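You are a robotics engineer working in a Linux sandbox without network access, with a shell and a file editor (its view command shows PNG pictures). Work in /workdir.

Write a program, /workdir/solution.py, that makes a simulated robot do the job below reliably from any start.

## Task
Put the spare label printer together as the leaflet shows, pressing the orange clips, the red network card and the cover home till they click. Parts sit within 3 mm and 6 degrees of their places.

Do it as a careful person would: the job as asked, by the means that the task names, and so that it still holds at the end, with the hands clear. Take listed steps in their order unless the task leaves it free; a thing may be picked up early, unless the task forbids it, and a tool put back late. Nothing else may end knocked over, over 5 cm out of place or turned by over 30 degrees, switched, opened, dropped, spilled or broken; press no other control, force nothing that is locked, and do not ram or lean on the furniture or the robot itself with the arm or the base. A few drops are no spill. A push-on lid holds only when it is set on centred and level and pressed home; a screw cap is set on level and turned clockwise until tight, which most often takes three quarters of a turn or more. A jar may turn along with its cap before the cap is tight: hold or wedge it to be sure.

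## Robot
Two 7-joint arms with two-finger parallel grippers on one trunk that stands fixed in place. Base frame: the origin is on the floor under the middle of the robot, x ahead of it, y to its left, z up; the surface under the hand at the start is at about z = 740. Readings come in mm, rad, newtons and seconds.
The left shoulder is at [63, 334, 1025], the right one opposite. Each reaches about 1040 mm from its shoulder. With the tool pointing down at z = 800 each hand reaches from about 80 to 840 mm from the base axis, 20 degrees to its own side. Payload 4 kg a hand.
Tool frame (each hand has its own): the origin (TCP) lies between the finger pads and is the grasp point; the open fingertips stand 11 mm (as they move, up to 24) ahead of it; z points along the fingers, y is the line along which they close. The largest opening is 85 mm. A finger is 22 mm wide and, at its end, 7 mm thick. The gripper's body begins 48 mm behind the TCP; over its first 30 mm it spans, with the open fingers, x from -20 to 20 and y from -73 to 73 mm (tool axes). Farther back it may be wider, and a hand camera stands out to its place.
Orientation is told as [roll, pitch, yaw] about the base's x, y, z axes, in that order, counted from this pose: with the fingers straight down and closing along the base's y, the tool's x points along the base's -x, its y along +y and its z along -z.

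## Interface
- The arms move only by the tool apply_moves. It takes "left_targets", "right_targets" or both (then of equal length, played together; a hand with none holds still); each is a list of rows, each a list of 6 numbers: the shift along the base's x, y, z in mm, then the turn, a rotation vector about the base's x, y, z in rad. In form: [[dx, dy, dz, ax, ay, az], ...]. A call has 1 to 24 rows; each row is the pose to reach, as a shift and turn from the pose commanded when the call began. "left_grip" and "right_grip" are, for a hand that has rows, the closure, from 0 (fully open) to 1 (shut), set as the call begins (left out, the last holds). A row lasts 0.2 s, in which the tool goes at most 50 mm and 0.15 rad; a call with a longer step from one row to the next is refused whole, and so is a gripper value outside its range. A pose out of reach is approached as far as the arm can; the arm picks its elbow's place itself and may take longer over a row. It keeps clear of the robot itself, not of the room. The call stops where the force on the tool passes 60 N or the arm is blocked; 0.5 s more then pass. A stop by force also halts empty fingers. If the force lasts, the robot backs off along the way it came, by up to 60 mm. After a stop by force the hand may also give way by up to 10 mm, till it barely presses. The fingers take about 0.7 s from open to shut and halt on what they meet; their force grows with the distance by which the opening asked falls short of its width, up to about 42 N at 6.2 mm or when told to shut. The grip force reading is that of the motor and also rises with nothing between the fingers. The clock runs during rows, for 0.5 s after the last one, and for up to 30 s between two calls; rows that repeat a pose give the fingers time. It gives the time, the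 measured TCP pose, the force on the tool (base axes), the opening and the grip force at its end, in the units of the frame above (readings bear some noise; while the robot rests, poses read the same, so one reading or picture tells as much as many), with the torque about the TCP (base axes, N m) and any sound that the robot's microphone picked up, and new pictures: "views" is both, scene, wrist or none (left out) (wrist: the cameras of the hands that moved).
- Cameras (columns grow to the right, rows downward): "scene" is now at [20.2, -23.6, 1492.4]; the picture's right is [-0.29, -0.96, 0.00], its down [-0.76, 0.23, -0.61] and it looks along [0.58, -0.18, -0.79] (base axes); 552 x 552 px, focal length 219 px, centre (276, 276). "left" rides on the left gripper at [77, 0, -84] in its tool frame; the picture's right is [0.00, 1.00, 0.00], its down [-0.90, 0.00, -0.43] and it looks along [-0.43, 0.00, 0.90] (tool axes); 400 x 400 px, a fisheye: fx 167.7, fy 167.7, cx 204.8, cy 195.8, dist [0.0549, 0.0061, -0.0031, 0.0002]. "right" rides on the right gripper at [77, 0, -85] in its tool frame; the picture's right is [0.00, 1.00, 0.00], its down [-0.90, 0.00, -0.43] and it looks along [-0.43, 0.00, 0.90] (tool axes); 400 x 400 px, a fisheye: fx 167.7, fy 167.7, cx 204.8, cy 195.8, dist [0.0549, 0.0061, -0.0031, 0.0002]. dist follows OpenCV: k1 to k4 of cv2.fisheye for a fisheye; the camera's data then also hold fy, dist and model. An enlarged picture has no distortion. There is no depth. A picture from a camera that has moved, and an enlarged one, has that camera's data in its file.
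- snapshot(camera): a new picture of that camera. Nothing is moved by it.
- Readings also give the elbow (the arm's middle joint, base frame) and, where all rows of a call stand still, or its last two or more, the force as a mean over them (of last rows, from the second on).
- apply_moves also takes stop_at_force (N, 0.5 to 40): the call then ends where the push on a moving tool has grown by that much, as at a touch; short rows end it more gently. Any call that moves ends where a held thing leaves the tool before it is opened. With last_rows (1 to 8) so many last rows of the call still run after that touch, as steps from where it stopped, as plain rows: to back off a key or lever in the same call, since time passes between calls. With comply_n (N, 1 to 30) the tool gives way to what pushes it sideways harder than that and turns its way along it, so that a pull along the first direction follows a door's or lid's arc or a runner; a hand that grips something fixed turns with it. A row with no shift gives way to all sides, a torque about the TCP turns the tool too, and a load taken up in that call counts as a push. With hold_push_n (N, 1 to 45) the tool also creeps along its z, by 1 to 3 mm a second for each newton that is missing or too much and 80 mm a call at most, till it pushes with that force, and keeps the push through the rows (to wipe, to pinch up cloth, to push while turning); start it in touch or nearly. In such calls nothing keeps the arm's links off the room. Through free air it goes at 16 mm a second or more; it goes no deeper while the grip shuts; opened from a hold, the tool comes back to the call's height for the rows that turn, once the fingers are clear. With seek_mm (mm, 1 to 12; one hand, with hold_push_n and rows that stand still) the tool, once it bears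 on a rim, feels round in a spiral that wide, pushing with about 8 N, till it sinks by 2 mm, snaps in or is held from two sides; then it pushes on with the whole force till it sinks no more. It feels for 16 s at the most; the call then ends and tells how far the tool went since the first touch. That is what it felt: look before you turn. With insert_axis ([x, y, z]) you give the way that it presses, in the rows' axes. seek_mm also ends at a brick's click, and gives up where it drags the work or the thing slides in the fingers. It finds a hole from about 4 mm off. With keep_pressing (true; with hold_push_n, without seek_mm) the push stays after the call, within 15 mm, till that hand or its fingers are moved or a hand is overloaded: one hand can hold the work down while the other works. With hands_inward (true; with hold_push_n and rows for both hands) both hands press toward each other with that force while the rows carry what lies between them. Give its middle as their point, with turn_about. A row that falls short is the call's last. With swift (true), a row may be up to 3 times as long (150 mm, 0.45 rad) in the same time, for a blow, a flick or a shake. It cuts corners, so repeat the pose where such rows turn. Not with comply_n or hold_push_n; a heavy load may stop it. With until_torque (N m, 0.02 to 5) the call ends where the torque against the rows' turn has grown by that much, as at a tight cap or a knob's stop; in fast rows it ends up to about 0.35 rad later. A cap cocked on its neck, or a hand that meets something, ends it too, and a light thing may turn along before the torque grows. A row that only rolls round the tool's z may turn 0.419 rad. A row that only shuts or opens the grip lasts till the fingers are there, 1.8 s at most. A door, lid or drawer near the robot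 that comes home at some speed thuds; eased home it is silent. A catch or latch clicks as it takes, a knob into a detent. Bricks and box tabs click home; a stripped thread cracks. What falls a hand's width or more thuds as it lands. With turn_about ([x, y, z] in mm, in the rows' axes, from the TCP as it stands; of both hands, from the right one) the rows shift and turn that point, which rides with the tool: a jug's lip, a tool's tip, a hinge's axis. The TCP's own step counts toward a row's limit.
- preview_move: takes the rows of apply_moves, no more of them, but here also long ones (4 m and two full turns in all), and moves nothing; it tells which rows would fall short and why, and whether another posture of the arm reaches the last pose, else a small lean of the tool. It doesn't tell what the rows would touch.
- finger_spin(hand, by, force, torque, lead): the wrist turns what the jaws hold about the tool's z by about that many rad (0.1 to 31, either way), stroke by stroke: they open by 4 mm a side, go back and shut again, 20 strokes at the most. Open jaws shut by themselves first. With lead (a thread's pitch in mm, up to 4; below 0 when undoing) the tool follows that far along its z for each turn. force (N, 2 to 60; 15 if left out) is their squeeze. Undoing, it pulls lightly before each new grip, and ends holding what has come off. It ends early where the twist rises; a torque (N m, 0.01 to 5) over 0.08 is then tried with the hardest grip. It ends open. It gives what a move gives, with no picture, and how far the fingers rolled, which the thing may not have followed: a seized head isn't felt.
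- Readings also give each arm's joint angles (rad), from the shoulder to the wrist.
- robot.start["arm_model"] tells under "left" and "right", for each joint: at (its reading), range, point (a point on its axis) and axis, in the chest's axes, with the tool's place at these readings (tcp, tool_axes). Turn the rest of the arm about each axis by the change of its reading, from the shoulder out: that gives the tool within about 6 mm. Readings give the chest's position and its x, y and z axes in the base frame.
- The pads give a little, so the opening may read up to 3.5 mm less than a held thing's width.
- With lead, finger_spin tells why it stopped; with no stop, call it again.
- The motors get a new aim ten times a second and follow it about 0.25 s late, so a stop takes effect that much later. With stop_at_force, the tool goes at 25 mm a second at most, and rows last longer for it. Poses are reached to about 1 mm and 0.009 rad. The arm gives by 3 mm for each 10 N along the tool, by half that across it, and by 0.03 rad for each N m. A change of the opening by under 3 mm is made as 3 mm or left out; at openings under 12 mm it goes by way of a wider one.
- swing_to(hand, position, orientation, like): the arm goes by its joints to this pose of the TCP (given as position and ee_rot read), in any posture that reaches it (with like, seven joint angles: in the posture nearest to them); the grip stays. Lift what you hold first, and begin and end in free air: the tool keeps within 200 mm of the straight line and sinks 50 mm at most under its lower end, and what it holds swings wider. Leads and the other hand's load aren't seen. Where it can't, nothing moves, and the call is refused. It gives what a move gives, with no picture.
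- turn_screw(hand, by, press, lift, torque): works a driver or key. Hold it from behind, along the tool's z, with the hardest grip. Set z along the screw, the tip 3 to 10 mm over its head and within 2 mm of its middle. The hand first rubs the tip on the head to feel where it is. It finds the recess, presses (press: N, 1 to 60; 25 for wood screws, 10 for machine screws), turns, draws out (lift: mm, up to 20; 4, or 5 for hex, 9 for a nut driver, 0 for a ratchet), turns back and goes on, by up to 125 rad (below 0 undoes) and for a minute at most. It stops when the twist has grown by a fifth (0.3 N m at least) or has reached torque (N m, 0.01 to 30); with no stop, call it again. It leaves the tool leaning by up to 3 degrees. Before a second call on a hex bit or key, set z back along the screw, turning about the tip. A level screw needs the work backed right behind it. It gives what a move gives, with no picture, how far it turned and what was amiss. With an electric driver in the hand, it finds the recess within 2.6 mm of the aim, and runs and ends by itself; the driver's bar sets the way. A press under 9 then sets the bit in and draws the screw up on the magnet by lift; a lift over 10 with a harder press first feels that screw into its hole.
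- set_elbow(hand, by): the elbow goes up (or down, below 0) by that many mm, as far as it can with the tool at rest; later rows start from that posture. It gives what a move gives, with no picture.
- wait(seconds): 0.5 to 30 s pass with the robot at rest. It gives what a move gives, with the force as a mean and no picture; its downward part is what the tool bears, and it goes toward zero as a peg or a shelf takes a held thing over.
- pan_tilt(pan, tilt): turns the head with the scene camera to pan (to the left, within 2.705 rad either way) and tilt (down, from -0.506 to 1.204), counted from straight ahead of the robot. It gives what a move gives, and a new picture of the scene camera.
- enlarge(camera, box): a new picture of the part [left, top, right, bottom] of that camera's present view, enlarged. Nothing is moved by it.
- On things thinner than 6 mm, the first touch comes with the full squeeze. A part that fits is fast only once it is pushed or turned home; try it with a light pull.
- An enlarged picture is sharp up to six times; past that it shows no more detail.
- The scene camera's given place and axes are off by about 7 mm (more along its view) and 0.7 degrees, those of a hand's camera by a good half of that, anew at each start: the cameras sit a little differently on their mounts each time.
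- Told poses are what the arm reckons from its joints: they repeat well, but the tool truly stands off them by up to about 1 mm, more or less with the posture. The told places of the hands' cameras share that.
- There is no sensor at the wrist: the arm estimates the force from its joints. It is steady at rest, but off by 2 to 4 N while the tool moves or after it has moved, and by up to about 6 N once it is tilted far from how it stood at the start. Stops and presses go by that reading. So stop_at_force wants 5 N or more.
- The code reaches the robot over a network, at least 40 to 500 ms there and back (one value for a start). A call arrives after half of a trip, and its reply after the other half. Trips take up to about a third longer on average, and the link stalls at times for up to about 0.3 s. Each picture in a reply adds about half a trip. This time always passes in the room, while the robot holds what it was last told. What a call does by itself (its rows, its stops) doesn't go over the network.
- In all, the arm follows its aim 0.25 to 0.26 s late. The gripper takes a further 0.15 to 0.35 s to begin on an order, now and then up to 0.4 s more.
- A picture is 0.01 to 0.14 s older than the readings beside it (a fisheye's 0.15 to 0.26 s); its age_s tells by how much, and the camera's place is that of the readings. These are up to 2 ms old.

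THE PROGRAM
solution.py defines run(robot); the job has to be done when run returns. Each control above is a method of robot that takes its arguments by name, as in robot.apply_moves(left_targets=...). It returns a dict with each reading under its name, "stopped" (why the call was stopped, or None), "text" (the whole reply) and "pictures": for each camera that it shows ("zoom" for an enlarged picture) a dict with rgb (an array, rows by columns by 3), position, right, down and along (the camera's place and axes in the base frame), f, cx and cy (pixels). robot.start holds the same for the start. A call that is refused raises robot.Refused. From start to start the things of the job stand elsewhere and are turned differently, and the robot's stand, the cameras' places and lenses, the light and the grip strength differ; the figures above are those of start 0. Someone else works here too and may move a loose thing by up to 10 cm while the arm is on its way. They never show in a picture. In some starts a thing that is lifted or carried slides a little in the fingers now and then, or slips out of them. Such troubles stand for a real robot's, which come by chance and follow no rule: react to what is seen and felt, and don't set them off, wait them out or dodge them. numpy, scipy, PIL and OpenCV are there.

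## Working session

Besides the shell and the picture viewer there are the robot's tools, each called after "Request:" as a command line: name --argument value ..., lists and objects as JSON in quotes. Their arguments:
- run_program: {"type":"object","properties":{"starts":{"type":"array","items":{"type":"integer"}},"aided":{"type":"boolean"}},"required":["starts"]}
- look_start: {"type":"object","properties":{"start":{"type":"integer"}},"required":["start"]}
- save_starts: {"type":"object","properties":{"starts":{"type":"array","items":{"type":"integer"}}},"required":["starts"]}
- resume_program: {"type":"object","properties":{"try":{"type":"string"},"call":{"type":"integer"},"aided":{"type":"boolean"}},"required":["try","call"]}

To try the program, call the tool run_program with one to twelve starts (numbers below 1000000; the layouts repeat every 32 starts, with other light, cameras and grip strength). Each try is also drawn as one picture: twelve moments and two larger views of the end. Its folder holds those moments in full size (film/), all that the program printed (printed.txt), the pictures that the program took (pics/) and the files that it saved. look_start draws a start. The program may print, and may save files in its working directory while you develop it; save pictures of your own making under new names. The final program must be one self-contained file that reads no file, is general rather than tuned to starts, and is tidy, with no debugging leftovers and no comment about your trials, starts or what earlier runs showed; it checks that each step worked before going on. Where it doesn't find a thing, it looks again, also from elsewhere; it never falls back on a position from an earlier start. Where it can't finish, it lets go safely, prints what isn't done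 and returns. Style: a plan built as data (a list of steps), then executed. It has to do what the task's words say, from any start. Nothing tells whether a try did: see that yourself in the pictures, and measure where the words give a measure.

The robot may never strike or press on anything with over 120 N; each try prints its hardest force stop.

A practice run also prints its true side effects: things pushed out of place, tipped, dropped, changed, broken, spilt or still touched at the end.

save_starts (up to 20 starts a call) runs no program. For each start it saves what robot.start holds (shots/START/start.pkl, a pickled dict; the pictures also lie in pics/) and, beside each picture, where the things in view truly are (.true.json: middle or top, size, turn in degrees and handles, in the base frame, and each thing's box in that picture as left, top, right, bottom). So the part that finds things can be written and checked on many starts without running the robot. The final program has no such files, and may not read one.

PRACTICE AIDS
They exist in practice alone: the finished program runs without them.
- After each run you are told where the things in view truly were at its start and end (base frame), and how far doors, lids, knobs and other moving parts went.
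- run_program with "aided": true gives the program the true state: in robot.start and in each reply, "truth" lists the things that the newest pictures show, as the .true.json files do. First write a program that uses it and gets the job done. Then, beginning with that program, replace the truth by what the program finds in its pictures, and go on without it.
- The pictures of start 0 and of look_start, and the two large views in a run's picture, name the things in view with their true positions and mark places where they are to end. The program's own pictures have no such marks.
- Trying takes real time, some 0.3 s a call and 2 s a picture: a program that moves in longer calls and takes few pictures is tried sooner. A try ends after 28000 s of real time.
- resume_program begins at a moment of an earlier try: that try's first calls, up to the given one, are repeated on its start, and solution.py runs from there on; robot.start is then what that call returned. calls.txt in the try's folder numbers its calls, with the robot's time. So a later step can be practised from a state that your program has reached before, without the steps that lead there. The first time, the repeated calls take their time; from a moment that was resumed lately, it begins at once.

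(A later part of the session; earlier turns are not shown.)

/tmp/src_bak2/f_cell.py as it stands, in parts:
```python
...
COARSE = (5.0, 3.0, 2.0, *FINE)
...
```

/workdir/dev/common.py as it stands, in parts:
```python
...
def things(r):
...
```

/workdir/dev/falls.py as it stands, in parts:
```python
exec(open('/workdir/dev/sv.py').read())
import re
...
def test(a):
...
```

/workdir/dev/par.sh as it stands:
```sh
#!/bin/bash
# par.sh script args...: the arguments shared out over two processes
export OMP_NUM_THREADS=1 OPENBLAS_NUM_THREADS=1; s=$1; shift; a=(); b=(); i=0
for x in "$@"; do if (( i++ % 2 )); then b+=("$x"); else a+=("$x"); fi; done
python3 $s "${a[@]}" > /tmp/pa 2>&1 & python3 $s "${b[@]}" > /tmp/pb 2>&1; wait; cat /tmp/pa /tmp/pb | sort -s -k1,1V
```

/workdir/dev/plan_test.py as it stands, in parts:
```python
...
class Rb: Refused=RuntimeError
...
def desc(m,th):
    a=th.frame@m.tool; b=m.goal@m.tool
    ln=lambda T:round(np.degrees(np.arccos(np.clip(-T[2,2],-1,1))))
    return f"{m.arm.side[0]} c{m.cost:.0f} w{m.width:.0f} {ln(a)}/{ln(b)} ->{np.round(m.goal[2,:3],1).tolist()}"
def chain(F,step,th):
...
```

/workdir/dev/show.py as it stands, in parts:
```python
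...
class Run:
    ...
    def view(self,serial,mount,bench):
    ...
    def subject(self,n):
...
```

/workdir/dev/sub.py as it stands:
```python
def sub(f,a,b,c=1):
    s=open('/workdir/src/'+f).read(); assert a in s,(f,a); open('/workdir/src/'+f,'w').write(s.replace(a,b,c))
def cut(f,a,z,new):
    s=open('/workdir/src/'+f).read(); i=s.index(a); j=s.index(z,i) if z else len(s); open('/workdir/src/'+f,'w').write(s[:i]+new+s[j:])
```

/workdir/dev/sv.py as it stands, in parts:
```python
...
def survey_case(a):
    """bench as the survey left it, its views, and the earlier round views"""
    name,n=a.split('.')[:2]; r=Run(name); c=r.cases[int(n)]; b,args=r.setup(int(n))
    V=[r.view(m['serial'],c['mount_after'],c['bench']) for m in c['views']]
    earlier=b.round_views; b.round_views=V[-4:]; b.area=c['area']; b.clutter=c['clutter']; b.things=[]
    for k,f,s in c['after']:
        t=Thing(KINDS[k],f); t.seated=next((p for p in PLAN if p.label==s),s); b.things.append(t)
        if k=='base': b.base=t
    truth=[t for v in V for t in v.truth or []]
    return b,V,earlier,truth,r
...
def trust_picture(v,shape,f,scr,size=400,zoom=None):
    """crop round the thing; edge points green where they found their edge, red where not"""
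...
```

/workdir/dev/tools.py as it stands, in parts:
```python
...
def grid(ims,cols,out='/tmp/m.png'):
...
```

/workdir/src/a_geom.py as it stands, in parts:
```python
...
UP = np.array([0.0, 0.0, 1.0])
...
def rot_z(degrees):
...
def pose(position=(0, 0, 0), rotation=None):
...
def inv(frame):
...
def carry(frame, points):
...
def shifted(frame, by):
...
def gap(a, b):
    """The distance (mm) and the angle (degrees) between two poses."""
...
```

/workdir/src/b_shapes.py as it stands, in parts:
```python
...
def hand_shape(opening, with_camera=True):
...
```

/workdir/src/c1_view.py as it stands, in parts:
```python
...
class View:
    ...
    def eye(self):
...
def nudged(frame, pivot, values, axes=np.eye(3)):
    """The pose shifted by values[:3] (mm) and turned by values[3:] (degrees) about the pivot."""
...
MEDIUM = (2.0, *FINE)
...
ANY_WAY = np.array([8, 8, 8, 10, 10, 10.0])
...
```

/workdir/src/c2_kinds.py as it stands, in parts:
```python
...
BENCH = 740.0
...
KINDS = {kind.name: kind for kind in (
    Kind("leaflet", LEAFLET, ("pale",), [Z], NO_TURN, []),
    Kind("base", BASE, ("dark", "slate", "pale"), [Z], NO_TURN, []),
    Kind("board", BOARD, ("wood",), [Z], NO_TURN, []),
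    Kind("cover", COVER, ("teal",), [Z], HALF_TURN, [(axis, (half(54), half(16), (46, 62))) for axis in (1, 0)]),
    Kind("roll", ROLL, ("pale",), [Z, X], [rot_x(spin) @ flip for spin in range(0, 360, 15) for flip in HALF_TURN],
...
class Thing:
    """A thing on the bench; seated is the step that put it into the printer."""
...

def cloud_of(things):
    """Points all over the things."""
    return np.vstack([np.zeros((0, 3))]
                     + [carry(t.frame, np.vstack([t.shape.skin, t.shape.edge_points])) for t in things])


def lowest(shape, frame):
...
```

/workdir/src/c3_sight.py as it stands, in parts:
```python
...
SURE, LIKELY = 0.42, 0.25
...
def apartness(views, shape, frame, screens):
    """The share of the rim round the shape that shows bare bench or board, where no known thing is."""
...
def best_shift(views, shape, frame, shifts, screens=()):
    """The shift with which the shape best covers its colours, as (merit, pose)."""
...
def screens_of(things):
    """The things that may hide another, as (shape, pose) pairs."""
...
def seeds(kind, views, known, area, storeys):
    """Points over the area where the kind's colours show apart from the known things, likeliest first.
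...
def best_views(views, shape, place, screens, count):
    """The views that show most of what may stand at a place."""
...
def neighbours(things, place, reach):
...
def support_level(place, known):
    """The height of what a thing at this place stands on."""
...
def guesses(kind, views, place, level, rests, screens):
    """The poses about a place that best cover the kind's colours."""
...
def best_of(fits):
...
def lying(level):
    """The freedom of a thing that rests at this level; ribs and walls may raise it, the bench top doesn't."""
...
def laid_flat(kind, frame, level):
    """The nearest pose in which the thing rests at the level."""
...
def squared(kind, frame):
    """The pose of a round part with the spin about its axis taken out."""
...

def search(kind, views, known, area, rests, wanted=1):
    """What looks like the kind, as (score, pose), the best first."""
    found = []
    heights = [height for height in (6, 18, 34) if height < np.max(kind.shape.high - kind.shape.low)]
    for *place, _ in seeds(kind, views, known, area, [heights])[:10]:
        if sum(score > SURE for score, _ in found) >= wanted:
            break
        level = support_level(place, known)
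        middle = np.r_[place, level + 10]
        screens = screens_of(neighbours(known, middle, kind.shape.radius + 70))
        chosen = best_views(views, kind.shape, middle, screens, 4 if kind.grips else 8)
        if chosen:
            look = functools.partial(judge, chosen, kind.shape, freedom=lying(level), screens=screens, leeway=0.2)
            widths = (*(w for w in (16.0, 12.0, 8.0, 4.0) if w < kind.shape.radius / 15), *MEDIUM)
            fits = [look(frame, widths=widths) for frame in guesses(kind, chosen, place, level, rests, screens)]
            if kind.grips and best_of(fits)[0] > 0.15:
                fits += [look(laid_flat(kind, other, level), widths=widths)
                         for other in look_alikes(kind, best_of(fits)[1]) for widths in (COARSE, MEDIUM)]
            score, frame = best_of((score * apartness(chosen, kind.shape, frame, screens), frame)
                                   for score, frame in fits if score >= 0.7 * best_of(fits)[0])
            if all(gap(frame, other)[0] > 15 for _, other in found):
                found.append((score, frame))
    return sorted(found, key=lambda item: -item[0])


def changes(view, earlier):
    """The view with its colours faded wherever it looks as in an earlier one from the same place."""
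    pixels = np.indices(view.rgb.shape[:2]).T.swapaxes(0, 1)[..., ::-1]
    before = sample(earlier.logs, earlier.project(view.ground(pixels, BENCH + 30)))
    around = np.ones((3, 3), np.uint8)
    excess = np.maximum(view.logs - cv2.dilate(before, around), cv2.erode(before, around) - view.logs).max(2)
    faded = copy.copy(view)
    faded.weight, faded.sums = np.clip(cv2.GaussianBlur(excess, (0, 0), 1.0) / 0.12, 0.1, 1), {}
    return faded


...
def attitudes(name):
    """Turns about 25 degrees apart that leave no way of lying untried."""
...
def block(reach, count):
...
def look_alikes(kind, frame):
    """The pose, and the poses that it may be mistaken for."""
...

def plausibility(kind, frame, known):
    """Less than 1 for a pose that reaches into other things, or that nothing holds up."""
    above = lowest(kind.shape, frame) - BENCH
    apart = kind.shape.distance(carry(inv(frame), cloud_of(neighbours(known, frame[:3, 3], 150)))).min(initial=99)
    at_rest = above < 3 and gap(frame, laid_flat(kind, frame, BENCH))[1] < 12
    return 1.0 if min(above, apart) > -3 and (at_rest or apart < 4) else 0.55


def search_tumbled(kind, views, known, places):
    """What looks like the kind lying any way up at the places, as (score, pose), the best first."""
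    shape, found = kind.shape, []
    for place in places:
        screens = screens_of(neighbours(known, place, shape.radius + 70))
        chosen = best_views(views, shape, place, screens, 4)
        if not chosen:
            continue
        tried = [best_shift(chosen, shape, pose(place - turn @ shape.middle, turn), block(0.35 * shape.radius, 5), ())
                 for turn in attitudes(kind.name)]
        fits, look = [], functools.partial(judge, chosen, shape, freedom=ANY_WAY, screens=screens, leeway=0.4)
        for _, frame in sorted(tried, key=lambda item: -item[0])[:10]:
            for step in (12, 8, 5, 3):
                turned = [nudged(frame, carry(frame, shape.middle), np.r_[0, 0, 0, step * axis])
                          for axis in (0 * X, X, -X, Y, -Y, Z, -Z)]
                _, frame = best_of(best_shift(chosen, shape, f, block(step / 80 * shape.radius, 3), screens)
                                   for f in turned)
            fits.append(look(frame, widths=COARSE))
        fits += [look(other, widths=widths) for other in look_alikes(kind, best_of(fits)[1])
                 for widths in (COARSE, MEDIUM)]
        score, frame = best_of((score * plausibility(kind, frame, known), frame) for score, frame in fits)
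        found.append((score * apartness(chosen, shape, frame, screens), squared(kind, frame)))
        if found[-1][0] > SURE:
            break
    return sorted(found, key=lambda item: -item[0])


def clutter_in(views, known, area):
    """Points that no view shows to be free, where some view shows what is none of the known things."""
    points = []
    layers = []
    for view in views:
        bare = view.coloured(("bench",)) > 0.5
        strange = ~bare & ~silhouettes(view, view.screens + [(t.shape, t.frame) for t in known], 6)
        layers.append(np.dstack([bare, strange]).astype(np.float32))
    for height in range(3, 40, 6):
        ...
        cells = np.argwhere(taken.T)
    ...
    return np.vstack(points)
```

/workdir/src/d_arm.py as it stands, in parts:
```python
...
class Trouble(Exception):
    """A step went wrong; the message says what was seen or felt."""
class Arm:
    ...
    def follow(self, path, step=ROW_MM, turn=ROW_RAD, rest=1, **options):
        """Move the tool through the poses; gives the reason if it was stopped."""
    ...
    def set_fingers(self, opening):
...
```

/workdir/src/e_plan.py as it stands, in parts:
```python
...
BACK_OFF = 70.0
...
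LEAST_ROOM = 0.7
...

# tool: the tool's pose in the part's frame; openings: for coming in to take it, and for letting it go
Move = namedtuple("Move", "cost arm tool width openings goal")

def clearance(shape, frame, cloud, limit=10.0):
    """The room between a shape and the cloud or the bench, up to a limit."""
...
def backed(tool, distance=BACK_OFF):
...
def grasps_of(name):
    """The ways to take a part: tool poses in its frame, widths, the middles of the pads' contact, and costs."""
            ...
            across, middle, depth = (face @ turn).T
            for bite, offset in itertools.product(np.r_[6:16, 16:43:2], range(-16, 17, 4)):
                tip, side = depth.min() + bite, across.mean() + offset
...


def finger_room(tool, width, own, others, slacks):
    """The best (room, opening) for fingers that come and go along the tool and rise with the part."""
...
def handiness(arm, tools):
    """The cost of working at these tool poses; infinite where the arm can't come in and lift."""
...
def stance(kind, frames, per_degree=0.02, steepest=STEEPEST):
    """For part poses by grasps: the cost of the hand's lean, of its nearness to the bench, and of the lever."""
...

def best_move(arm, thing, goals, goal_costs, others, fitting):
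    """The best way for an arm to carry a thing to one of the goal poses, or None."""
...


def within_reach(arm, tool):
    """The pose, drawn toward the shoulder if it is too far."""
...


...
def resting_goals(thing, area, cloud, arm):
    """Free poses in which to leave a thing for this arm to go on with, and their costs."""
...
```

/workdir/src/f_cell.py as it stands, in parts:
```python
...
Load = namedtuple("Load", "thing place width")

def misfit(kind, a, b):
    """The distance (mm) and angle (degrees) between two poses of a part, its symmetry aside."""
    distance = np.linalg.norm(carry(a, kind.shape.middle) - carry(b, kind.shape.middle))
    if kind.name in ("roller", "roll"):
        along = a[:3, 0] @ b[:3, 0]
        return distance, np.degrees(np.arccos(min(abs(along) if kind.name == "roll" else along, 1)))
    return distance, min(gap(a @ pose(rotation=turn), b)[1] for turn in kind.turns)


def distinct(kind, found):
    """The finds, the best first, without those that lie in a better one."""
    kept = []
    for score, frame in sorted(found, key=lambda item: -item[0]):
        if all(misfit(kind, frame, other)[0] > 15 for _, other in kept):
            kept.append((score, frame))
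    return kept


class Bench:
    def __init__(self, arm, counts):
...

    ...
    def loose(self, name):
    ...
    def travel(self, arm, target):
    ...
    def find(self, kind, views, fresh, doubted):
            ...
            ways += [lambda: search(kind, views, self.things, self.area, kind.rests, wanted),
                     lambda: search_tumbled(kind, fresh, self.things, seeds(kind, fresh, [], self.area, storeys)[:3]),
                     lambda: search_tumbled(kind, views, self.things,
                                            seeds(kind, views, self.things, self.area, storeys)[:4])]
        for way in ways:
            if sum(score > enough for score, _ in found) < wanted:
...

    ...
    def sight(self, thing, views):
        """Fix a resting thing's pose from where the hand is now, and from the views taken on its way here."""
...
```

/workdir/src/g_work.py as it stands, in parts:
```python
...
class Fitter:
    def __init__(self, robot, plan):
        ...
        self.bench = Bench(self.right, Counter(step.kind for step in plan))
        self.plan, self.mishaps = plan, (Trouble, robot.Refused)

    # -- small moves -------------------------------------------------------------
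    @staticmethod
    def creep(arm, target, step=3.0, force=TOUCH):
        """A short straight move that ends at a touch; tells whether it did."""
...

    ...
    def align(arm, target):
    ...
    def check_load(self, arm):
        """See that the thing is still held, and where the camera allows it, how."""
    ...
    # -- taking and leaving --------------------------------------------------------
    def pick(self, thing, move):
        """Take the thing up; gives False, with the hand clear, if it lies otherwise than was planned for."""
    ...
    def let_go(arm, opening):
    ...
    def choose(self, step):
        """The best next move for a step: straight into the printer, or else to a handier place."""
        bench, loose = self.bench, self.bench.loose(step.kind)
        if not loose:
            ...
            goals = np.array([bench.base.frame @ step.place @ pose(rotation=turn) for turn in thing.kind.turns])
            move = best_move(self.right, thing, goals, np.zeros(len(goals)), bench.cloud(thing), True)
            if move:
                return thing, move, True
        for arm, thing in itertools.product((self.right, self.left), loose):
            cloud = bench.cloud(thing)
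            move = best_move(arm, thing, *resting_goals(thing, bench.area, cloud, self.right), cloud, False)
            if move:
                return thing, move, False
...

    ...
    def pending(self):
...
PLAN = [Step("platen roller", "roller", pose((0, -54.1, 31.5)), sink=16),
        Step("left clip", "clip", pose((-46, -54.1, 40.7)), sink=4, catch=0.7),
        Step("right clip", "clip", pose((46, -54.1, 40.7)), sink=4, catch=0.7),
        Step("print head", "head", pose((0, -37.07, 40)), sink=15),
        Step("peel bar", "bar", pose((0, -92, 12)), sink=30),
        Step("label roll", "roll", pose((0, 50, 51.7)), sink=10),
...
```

```bash
cd /workdir; export OMP_NUM_THREADS=1; cat > /tmp/ed.py <<'EOF'
exec(open('/workdir/dev/sub.py').read())
cut('c3_sight.py','def search(kind','def changes','''def plausibility(kind, frame, known):
    """Less than 1 for a pose that reaches into other things, or that nothing holds up."""
    above = lowest(kind.shape, frame) - BENCH
    apart = kind.shape.distance(carry(inv(frame), cloud_of(neighbours(known, frame[:3, 3], 150)))).min(initial=99)
    at_rest = above < 3 and gap(frame, laid_flat(kind, frame, BENCH))[1] < 12
    return 1.0 if not kind.grips or (min(above, apart) > -3 and (at_rest or apart < 4)) else 0.55


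def likeliest(kind, fits, views, known, screens):
    """The best of the fits, once it is weighed how each stands among the other things."""
    least = 0.5 * best_of(fits)[0]
    return best_of((score * apartness(views, kind.shape, frame, screens) * plausibility(kind, frame, known),
                    squared(kind, frame)) for score, frame in fits if score >= least)


def search(kind, views, known, area, rests, wanted=1):
    """What looks like the kind at rest, as (score, pose), the best first."""
    found = []
    heights = [height for height in (6, 18, 34) if height < np.max(kind.shape.high - kind.shape.low)]
    for *place, _ in seeds(kind, views, known, area, [heights])[:10]:
        if sum(score > SURE for score, _ in found) >= wanted:
            break
        level = support_level(place, known)
        middle = np.r_[place, level + 10]
        screens = screens_of(neighbours(known, middle, kind.shape.radius + 70))
        chosen = best_views(views, kind.shape, middle, screens, 4 if kind.grips else 8)
        if chosen:
            look = functools.partial(judge, chosen, kind.shape, freedom=lying(level), screens=screens, leeway=0.2)
            widths = (*(w for w in (16.0, 12.0, 8.0, 4.0) if w < kind.shape.radius / 15), *MEDIUM)
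            fits = [look(frame, widths=widths) for frame in guesses(kind, chosen, place, level, rests, screens)]
            if kind.grips and best_of(fits)[0] > 0.18:
                fits += [look(laid_flat(kind, other, level), widths=widths)
                         for other in look_alikes(kind, best_of(fits)[1]) for widths in (COARSE, MEDIUM)]
            found = distinct(kind, found + [likeliest(kind, fits, chosen, known, screens)])
    return found


''')
cut('c3_sight.py','''def plausibility(kind, frame, known):
    """Less than 1 for a pose that reaches into other things, or that nothing holds up."""
    above = lowest(kind.shape, frame) - BENCH
    apart = kind.shape.distance(carry(inv(frame), cloud_of(neighbours(known, frame[:3, 3], 150)))).min(initial=99)
    at_rest = above < 3 and gap(frame, laid_flat(kind, frame, BENCH))[1] < 12
    return 1.0 if min''','def clutter_in','''def tumbled_guesses(kind, views, place, screens):
    """The poses about a place, any way up, that best cover the kind's colours."""
    shape = kind.shape
    tried = [best_shift(views, shape, pose(place - turn @ shape.middle, turn), block(0.35 * shape.radius, 5))
             for turn in attitudes(kind.name)]
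    for _, frame in sorted(tried, key=lambda item: -item[0])[:10]:
        for step in (12, 8, 5, 3):
            turned = [nudged(frame, carry(frame, shape.middle), np.r_[0, 0, 0, step * axis])
                      for axis in (0 * X, X, -X, Y, -Y, Z, -Z)]
            _, frame = best_of(best_shift(views, shape, f, block(step / 80 * shape.radius, 3), screens) for f in turned)
        yield frame


def search_tumbled(kind, views, clues, known, places):
    """What looks like the kind lying any way up at the places, as (score, pose); the clues are views to guess by."""
    found = []
    for place in places:
        screens = screens_of(neighbours(known, place, kind.shape.radius + 70))
        chosen, telling = (best_views(some, kind.shape, place, screens, 4) for some in (views, clues))
        if chosen and telling:
            look = functools.partial(judge, chosen, kind.shape, freedom=ANY_WAY, screens=screens, leeway=0.2)
            fits = [look(frame, widths=COARSE) for frame in tumbled_guesses(kind, telling, place, screens)]
            fits += [look(other, widths=widths)
                     for other in look_alikes(kind, best_of(fits)[1]) for widths in (COARSE, MEDIUM)]
            found.append(likeliest(kind, fits, chosen, known, screens))
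            if found[-1][0] > SURE:
                break
    return found


''')
cut('f_cell.py','def misfit(','class Bench:','')
sub('c2_kinds.py','def cloud_of(things):','''def misfit(kind, a, b):
    """The distance (mm) and angle (degrees) between two poses of a part, its symmetry aside."""
    distance = np.linalg.norm(carry(a, kind.shape.middle) - carry(b, kind.shape.middle))
    if kind.name in ("roller", "roll"):
        along = a[:3, 0] @ b[:3, 0]
        return distance, np.degrees(np.arccos(min(abs(along) if kind.name == "roll" else along, 1)))
    return distance, min(gap(a @ pose(rotation=turn), b)[1] for turn in kind.turns)


def cloud_of(things):''')
sub('c3_sight.py','def plausibility(','''def distinct(kind, found):
    """The finds, the best first, without those that lie in a better one."""
    kept = []
    for score, frame in sorted(found, key=lambda item: -item[0]):
        if all(misfit(kind, frame, other)[0] > 15 for _, other in kept):
            kept.append((score, frame))
    return kept


def plausibility(''')
cut('f_cell.py','''                     lambda: search_tumbled(kind, fresh''','''        for way in ways''','''                     lambda: search_tumbled(kind, views, fresh, self.things,
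                                            seeds(kind, fresh, [], self.area, storeys)[:3]),
                     lambda: search_tumbled(kind, views, views, self.things,
                                            seeds(kind, views, self.things, self.area, storeys)[:4])]
''')
EOF
python3 /tmp/ed.py;  dev/par.sh dev/falls.py $(cat dev/falls.txt); cp /tmp/d.py dev/det.py; dev/par.sh dev/det.py 0 1 2 3 4 5 6 7 8 9 10 11 12 13 14 15
```

```text
020_start1.77.card 5s 1 [0.67, 0.14] ok [489, 60, 746] e 0.1 tilt 90/90
020_start1.101.battery 5s 1 [0.52] ok [570, -494, 768] e 0.4 tilt 0/0
021_start8.5.roller 21s 3 [0.66, 0.16, 0.12, 0.08, ok [612, -253, 785] e 0.9 tilt 119/30
021_start8.17.clip 7s 1 [0.52, 0.49] ok [522, -436, 748] e 0.8 tilt 0/0 | ok [526, -351, 748] e 1.1 tilt 0/0
021_start8.33.clip 4s 1 [0.63] ok [418, -413, 750] e 0.2 tilt 90/90
021_start8.51.head 26s 3 [0.55, 0.09, 0.08, 0.02, ok [650, -451, 757] e 0.7 tilt 127/127
021_start8.68.bar 27s 3 [0.57, 0.15, 0.13, 0.11, ok [643, -392, 788] e 0.9 tilt 78/80
021_start8.69.bar 30s 3 [0.6, 0.17, 0.15, 0.13,  ok [643, -392, 788] e 0.9 tilt 78/81
021_start9.5.roller 24s 3 [0.61, 0.2, 0.19, 0.11,  ok [553, -160, 775] e 1.2 tilt 73/17
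021_start9.17.clip 36s 4 [0.43, 0.39, 0.1] ok [462, -574, 748] e 0.4 tilt 0/3 | ok [502, -280, 760] e 0.4 tilt 0/0
021_start9.26.clip 60s 4 [0.4, 0.1, 0.1, 0.07, 0. ok [502, -280, 760] e 2.1 tilt 0/8
021_start9.51.bar 9s 2 [0.5, 0.1, 0.09, 0.09, 0 ok [407, -317, 745] e 0.7 tilt 90/90
021_start9.64.roll 22s 3 [0.66, 0.11, 0.06, 0.05, ok [638, -265, 793] e 1.0 tilt 37/53
021_start9.80.guide 14s 2 [0.78, 0.66, 0.08] ok [480, -102, 748] e 0.4 tilt 90/90 | ok [889, -24, 767] e 1.2 tilt 0/0
021_start9.128.guide 31s 3 [0.69, 0.67, 0.19] ok [618, -353, 803] e 1.3 tilt 0/0 | ok [889, -24, 767] e 1.5 tilt 0/0
021_start9.156.card 45s 4 [0.37, 0.21, 0.12, 0.11, ok [629, -235, 796] e 0.5 tilt 3/3
0 29 s leaflet 0.61, base 0.53, board 0.46, cover 0.57, roll 0.77, guide 0.79, guide 0.57, card 0.71, head 0.64, clip 0.60, clip 0.53, roller 0.67, battery 0.62 (0.01), bar 0.45
1 29 s leaflet 0.70, base 0.52, board 0.47, cover 0.63, roll 0.66, guide 0.69, guide 0.67, card 0.63, head 0.58, clip 0.56, clip 0.48, roller 0.64, battery 0.55, bar 0.45 (0.08)
2 29 s leaflet 0.63, base 0.53, board 0.44, cover 0.61, roll 0.66, guide 0.66, guide 0.63, card 0.77, head 0.62, clip 0.52, clip 0.47, roller 0.64, battery 0.60, bar 0.44
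3 28 s leaflet 0.70, base 0.47, board 0.42, cover 0.35, roll 0.73, guide 0.61, guide 0.56, card 0.61, head 0.39 !!5/8, clip 0.53, clip 0.52, roller 0.62 (0.11), battery 0.50 (0.01), bar 0.45 (0.09)
4 32 s leaflet 0.34 !!37/0, base 0.43, board 0.38, cover 0.62, roll 0.63 (0.09), guide 0.57, guide 0.50, card 0.65 (0.07), head 0.64, clip 0.57, clip 0.52, roller 0.62, battery 0.54 (0.01), bar 0.55 (0.09)
5 45 s leaflet 0.63, base 0.41 (0.09), board 0.43, cover 0.44, roll 0.62, guide 0.52, guide 0.48, card 0.60 (0.08), head 0.52, clip 0.48, clip 0.42 (0.03), roller 0.51, battery 0.51 (0.01), bar 0.41 (0.08)
6 28 s leaflet 0.67, base 0.55, board 0.40, cover 0.58, roll 0.69, guide 0.67, guide 0.61, card 0.61 (0.09), head 0.68, clip 0.48, clip 0.46, roller 0.60, battery 0.59 (0.01), bar 0.44 (0.07)
7 28 s leaflet 0.66, base 0.50, board 0.45, cover 0.62, roll 0.71, guide 0.57, guide 0.50, card 0.70 (0.09), head 0.57, clip 0.57, clip 0.56, roller 0.65, battery 0.46 (0.03), bar 0.48
8 30 s leaflet 0.67, base 0.59, board 0.42, cover 0.58, roll 0.71, guide 0.65, guide 0.62, card 0.72 (0.09), head 0.37 !!6/10 (0.01), clip 0.59, clip 0.48, roller 0.65, battery 0.58, bar 0.47
9 34 s leaflet 0.61, base 0.48, board 0.41, cover 0.53, roll 0.58, guide 0.62, guide 0.49, card 0.60 (0.14), head 0.64, clip 0.51, clip 0.44, roller 0.64, battery 0.47 (0.02), bar 0.41 (0.09)
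10 33 s leaflet 0.64, base 0.48, board 0.53, cover 0.62, roll 0.68, guide 0.58, guide 0.50, card 0.64 (0.09), head 0.66, clip 0.56, clip 0.53, roller 0.61, battery 0.57, bar 0.40 (0.10)
11 33 s leaflet 0.62, base 0.50, board 0.37, cover 0.53, roll 0.68, guide 0.72, guide 0.67, card 0.61 (0.08), head 0.36 !!9/1, clip 0.50, clip 0.47, roller 0.63, battery 0.51, bar 0.48
12 33 s leaflet 0.68, base 0.47, board 0.35, cover 0.44, roll 0.64, guide 0.65, guide 0.42, card 0.58 (0.09), head 0.64, clip 0.55, clip 0.44, roller 0.56, battery 0.55 (0.01), bar 0.55 (0.09)
13 29 s leaflet 0.58, base 0.50, board 0.46, cover 0.48, roll 0.76, guide 0.67, guide 0.60, card 0.66, head 0.66, clip 0.60, clip 0.39 (0.05), roller 0.60, battery 0.49 (0.02), bar 0.44 (0.11)
14 30 s leaflet 0.64, base 0.50, board 0.46, cover 0.52, roll 0.70, guide 0.78, guide 0.54, card 0.61 (0.09), head 0.67, clip 0.62, clip 0.48, roller 0.58, battery 0.68 (0.01), bar 0.49 (0.09)
15 27 s leaflet 0.71, base 0.48, board 0.46, cover 0.58, roll 0.66, guide 0.72, guide 0.64, card 0.68 (0.08), head 0.56, clip 0.60, clip 0.47, roller 0.61, battery 0.43, bar 0.42
```

```bash
cd /workdir; export OMP_NUM_THREADS=1; cat > /tmp/t8.py <<'EOF'
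exec(open('/workdir/dev/sv.py').read())
ims=[]
r=Run('021_start8')
for n in (34,35,36,37,38,39):
    c=r.cases[n]; k,f,_=c['after'][r.subject(n)]; v=r.view(c['views'][-1]['serial'],c['mount_after'],c['bench']); print(n,c['fn'],k)
    ims.append(trust_picture(v,KINDS[k].shape,f,[],400,None))
b,V,earlier,truth,r=survey_case('021_start8.33'); t=b.loose('clip')[0]
ims+=[trust_picture(v,t.shape,t.frame,[],400) for v in best_views(V,t.shape,t.middle,[],6)]
grid(ims,4)
EOF
python3 /tmp/t8.py
```

```text
34 sight clip
35 sight clip
36 sight_load clip
37 sight_load clip
38 sight clip
39 sight clip
```

View /tmp/m.png

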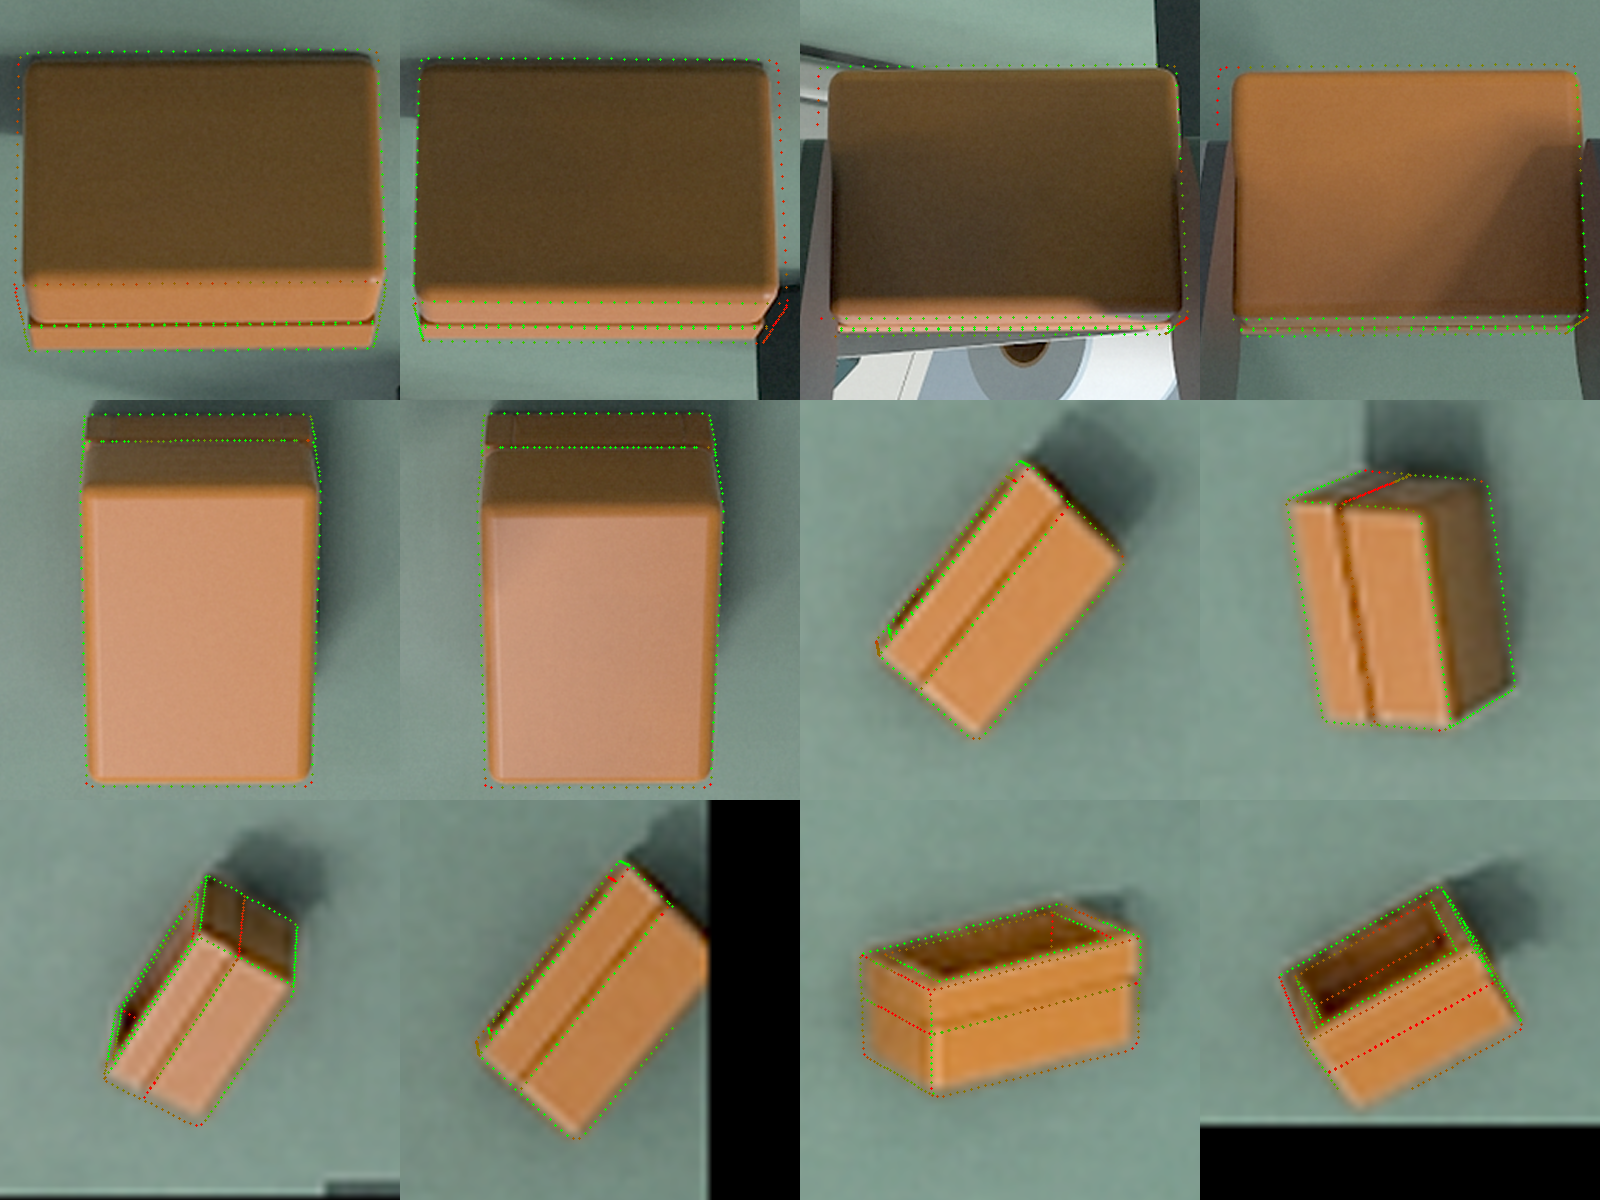

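```bash
cd /workdir; export OMP_NUM_THREADS=1; cat > /tmp/ed.py <<'EOF'
exec(open('/workdir/dev/sub.py').read())
sub('c3_sight.py','''            found.append(likeliest(kind, fits, chosen, known, screens))
            if found[-1][0] > SURE:''','''            score, frame = likeliest(kind, fits, chosen, known, screens)
            found.append((0.9 * score, frame))
            if score > SURE:''')
EOF
python3 /tmp/ed.py; cat > dev/fallplan.py <<'EOF'
exec(open('/workdir/dev/plan_test.py').read().split("if __name__")[0]); exec(open('/workdir/dev/falls.py').read())
def fitter_for(a):
    f=f'/tmp/fall_{a}.pkl'
    if not os.path.exists(f):
        b,V,real,k=test(a); pickle.dump(([(t.kind.name,t.frame,t.seated and t.seated.label) for t in b.things],b.area,clutter_in(V,b.things,b.area)),open(f,'wb'))
    T,area,clutter=pickle.load(open(f,'rb')); s=int(a.split('.')[0].split('start')[1])
    r=Rb(); r.start=pickle.load(open(f'/workdir/shots/{s if s<16 else 0}/start.pkl','rb')); F=Fitter(r,PLAN); b=F.bench; b.area,b.clutter=area,clutter
    for k,f,s in T:
        t=Thing(KINDS[k],f); t.seated=next((p for p in PLAN if p.label==s),None); b.things.append(t)
        if k=='base': b.base=t
    kind=a.split('.')[2]; th=min(b.loose(kind),key=lambda t:np.linalg.norm(t.middle-b.base.middle))
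    return F,next(p for p in F.pending() if p.kind==kind),th
if sys.argv[0].endswith('fallplan.py'):
    for a in sys.argv[1:]:
        F,step,th=fitter_for(a); t0=time.time(); ok,line=chain(F,step,th); print(a,'' if ok else '!!',f'{time.time()-t0:.0f}s',' | '.join(line),flush=True)
EOF
dev/par.sh dev/fallplan.py 021_start8.5.roller 021_start8.68.bar 021_start9.5.roller 021_start9.17.clip 021_start9.26.clip 021_start9.51.bar 021_start9.64.roll 021_start9.128.guide | grep -v " e [0-9]"
```

```text
021_start8.5.roller  1s r c5 w16 15/15 ->[0.0, 0.0, 1.0]
021_start8.68.bar  19s r c21 w28 32/30 ->[1.0, 0.0, 0.0] | r c6 w10 60/30 ->[0.0, 0.0, 1.0] | r c2 w10 0/0 ->[-0.0, -0.0, 1.0]
021_start9.5.roller  0s r c3 w16 17/0 ->[0.0, -0.0, 1.0]
021_start9.17.clip !! 174s NONE
021_start9.26.clip !! 184s NONE
021_start9.51.bar  2s r c24 w28 30/60 ->[-1.0, 0.0, 0.0] | r c7 w10 30/60 ->[0.0, 0.0, 1.0] | r c2 w10 0/0 ->[0.0, -0.0, 1.0]
021_start9.64.roll  57s r c6 w58 53/0 ->[0.0, -0.0, 1.0]
021_start9.128.guide  11s r c6 w60 0/0 ->[-0.0, 0.0, 1.0]
```

```bash
cd /workdir; export OMP_NUM_THREADS=1; cat > /tmp/ed.py <<'EOF'
exec(open('/workdir/dev/sub.py').read())
sub('e_plan.py','''# tool: the tool's pose in the part's frame; openings: for coming in to take it, and for letting it go
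Move = namedtuple("Move", "cost arm tool width openings goal")''','''# tool: the tool's pose in the part's frame; skew: how it is turned from that until the fingers have squared the part;
# openings: for coming in to take it, and for letting it go
Move = namedtuple("Move", "cost arm tool skew width openings goal")''')
sub('e_plan.py','np.r_[6:16, 16:43:2]','np.r_[4:16, 16:43:2]')
cut('e_plan.py','def best_move','def within_reach','''def best_move(arm, thing, goals, goal_costs, others, failed, fitting=False, skew=0):
    """The best way for an arm to carry a thing to one of the goal poses, or None; failed tool poses are shunned."""
    tools, widths, _, costs = grasps_of(thing.kind.name)
    slacks, skew = (12, 9, 7) if skew else (9, 6, 3.5), pose(rotation=rot_z(skew))
    takes = thing.frame @ tools @ skew
    costs = costs + stance(thing.kind, thing.frame[None])[0]
    for tool in failed:
        costs += 4 * (np.abs(takes - tool)[:, :3] < [0.2, 0.2, 0.2, 6]).all((1, 2))
    usable = np.flatnonzero(np.isfinite(costs))
    costs[usable] += handiness(arm, takes[usable])
    _, firsts, alike = np.unique(goals[:, 2].round(3), axis=0, return_index=True, return_inverse=True)
    put_costs = stance(thing.kind, goals[firsts], *(0.1, 20) * fitting)
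    bounds = costs + np.min([row + goal_costs[alike.ravel() == i].min() for i, row in enumerate(put_costs)], axis=0)
    points, best = cloud_of([Thing(thing.kind, np.eye(4))]), Move(np.inf, *[None] * 6)
    close = others[np.linalg.norm(others - thing.middle, axis=1) < thing.shape.radius + 45]
    for index in np.argsort(bounds)[:2500]:
        if bounds[index] + 1 >= best.cost:
            break
        tool, take, width, taking = tools[index], takes[index], widths[index], None
        if clearance(hand_shape(round(width)), take, close, 1) <= LEAST_ROOM:
            continue
        totals = costs[index] + put_costs[alike.ravel(), index] + goal_costs + handiness(arm, goals @ tool)
        for choice in np.argsort(totals)[:3]:
            cost, goal = totals[choice], goals[choice]
            if cost + 1 >= best.cost or (taking and taking[0] <= LEAST_ROOM):
                break
            room, release = finger_room(goal @ tool, width, carry(goal, points), others, (5, 2.5))
            cost += 2 / room if room > LEAST_ROOM else np.inf
            if cost + 0.5 < best.cost:
                taking = taking or finger_room(take, width, carry(thing.frame, points), others, slacks)
                cost += 3 / taking[0] if taking[0] > LEAST_ROOM else np.inf
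                if cost < best.cost:
                    best = Move(cost, arm, tool, skew, width, (taking[1], release), goal)
    return best if best.arm else None


''')
cut('g_work.py','    def pick(','    @staticmethod\n    def let_go','''    def approach(self, thing, move):
        """Bring the open fingers round the thing; gives False, with the hand clear, if it lies otherwise."""
        arm, tool, views = move.arm, move.tool @ move.skew, []
        planned = thing.frame @ tool
        self.bench.travel(arm, backed(planned))
        arm.set_fingers(move.openings[0])
        for distance in (BACK_OFF, 25):
            if self.creep(arm, backed(thing.frame @ tool, distance), 5):
                raise Trouble(f"the fingers met something above the {thing.kind.name}")
            if arm is self.bench.arm:
                self.bench.sight(thing, views)
            if max(gap(thing.frame @ tool, planned)) > 5:
                arm.follow([backed(arm.tool, BACK_OFF - distance)], 10)
                return False
        grasp = thing.frame @ tool
        self.align(arm, backed(grasp, 25))
        if self.creep(arm, grasp) and gap(arm.tool, grasp)[0] > 2:
            raise Trouble(f"the fingers met something beside the {thing.kind.name}")
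        return True

    def lift(self, thing, move):
        """Shut the fingers on the thing and raise it."""
        arm = move.arm
        place = move.skew @ inv(arm.tool) @ thing.frame
        place[1, 3] = inv(move.tool)[1, 3]
        arm.set_fingers(0)
        if not -3.5 < arm.opening - move.width < 2.5 + 25 * abs(move.skew[0, 1]):
            message = f"the fingers shut to {arm.opening:.0f} mm on the {thing.kind.name}"
            arm.set_fingers(move.openings[0])
            raise Trouble(message)
        arm.load = Load(thing, place, min(arm.opening, move.width))
        if self.creep(arm, shifted(arm.tool, 20 * UP), 5, 15):
            self.let_go(arm, move.openings[0])
            raise Trouble(f"the {thing.kind.name} is caught")
        arm.sounds = ""
        arm.follow([shifted(arm.tool, 30 * UP)], 15)

    def pick(self, thing, move):
        """Take the thing up; gives False if the move has to be planned anew."""
        planned = thing.frame @ move.tool @ move.skew
        try:
            if not self.approach(thing, move):
                return False
            self.lift(thing, move)
        except Trouble:
            self.failed_grasps.append(planned)
            raise
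        self.check_load(move.arm)
        return True

''')
sub('g_work.py','''        self.plan, self.mishaps = plan, (Trouble, robot.Refused)
''','''        self.plan, self.mishaps, self.failed_grasps = plan, (Trouble, robot.Refused), []
''')
sub('g_work.py','bench.cloud(thing), True)','bench.cloud(thing), failed, True)')
sub('g_work.py','bench, loose = self.bench, self.bench.loose(step.kind)','bench, loose, failed = self.bench, self.bench.loose(step.kind), self.failed_grasps')
sub('g_work.py','''        for arm, thing in itertools.product((self.right, self.left), loose):
            cloud = bench.cloud(thing)
            move = best_move(arm, thing, *resting_goals(thing, bench.area, cloud, self.right), cloud, False)
''','''        for skew, arm, thing in itertools.product((0, 12, -12, 24, -24, 36, -36), (self.right, self.left), loose):
            cloud = bench.cloud(thing)
            move = best_move(arm, thing, *resting_goals(thing, bench.area, cloud, self.right), cloud, failed, skew=skew)
''')
EOF
python3 /tmp/ed.py; sed -i 's/ ->{np.round(m.goal\[2,:3\],1).tolist()}"/ s{heading(m.skew[:,0]):.0f} ->{np.round(m.goal[2,:3],1).tolist()}"/' dev/plan_test.py;  dev/par.sh dev/fallplan.py 021_start8.5.roller 021_start8.68.bar 021_start9.5.roller 021_start9.17.clip 021_start9.26.clip 021_start9.51.bar 021_start9.64.roll 021_start9.128.guide | grep -v " e [0-9]"
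```

```text
021_start8.5.roller  1s r c5 w16 15/15 s0 ->[0.0, 0.0, 1.0]
021_start8.68.bar  6s r c21 w28 32/30 s0 ->[1.0, 0.0, 0.0] | r c6 w10 60/30 s0 ->[0.0, 0.0, 1.0] | r c2 w10 0/0 s0 ->[0.0, 0.0, 1.0]
021_start9.5.roller  0s r c3 w16 17/0 s0 ->[0.0, -0.0, 1.0]
021_start9.17.clip  40s r c11 w20 0/0 s24 ->[0.0, 0.0, 1.0] | r c2 w20 0/0 s0 ->[-0.0, 0.0, 1.0]
021_start9.26.clip  57s r c11 w20 0/0 s24 ->[0.0, 0.0, 1.0] | r c2 w20 0/0 s0 ->[-0.0, 0.0, 1.0]
021_start9.51.bar  2s r c24 w28 30/60 s0 ->[-1.0, 0.0, 0.0] | r c7 w10 30/60 s0 ->[0.0, 0.0, 1.0] | r c2 w10 0/0 s0 ->[0.0, -0.0, 1.0]
021_start9.64.roll  17s r c6 w58 53/0 s0 ->[0.0, -0.0, 1.0]
021_start9.128.guide  9s r c6 w60 0/0 s0 ->[-0.0, 0.0, 1.0]
```

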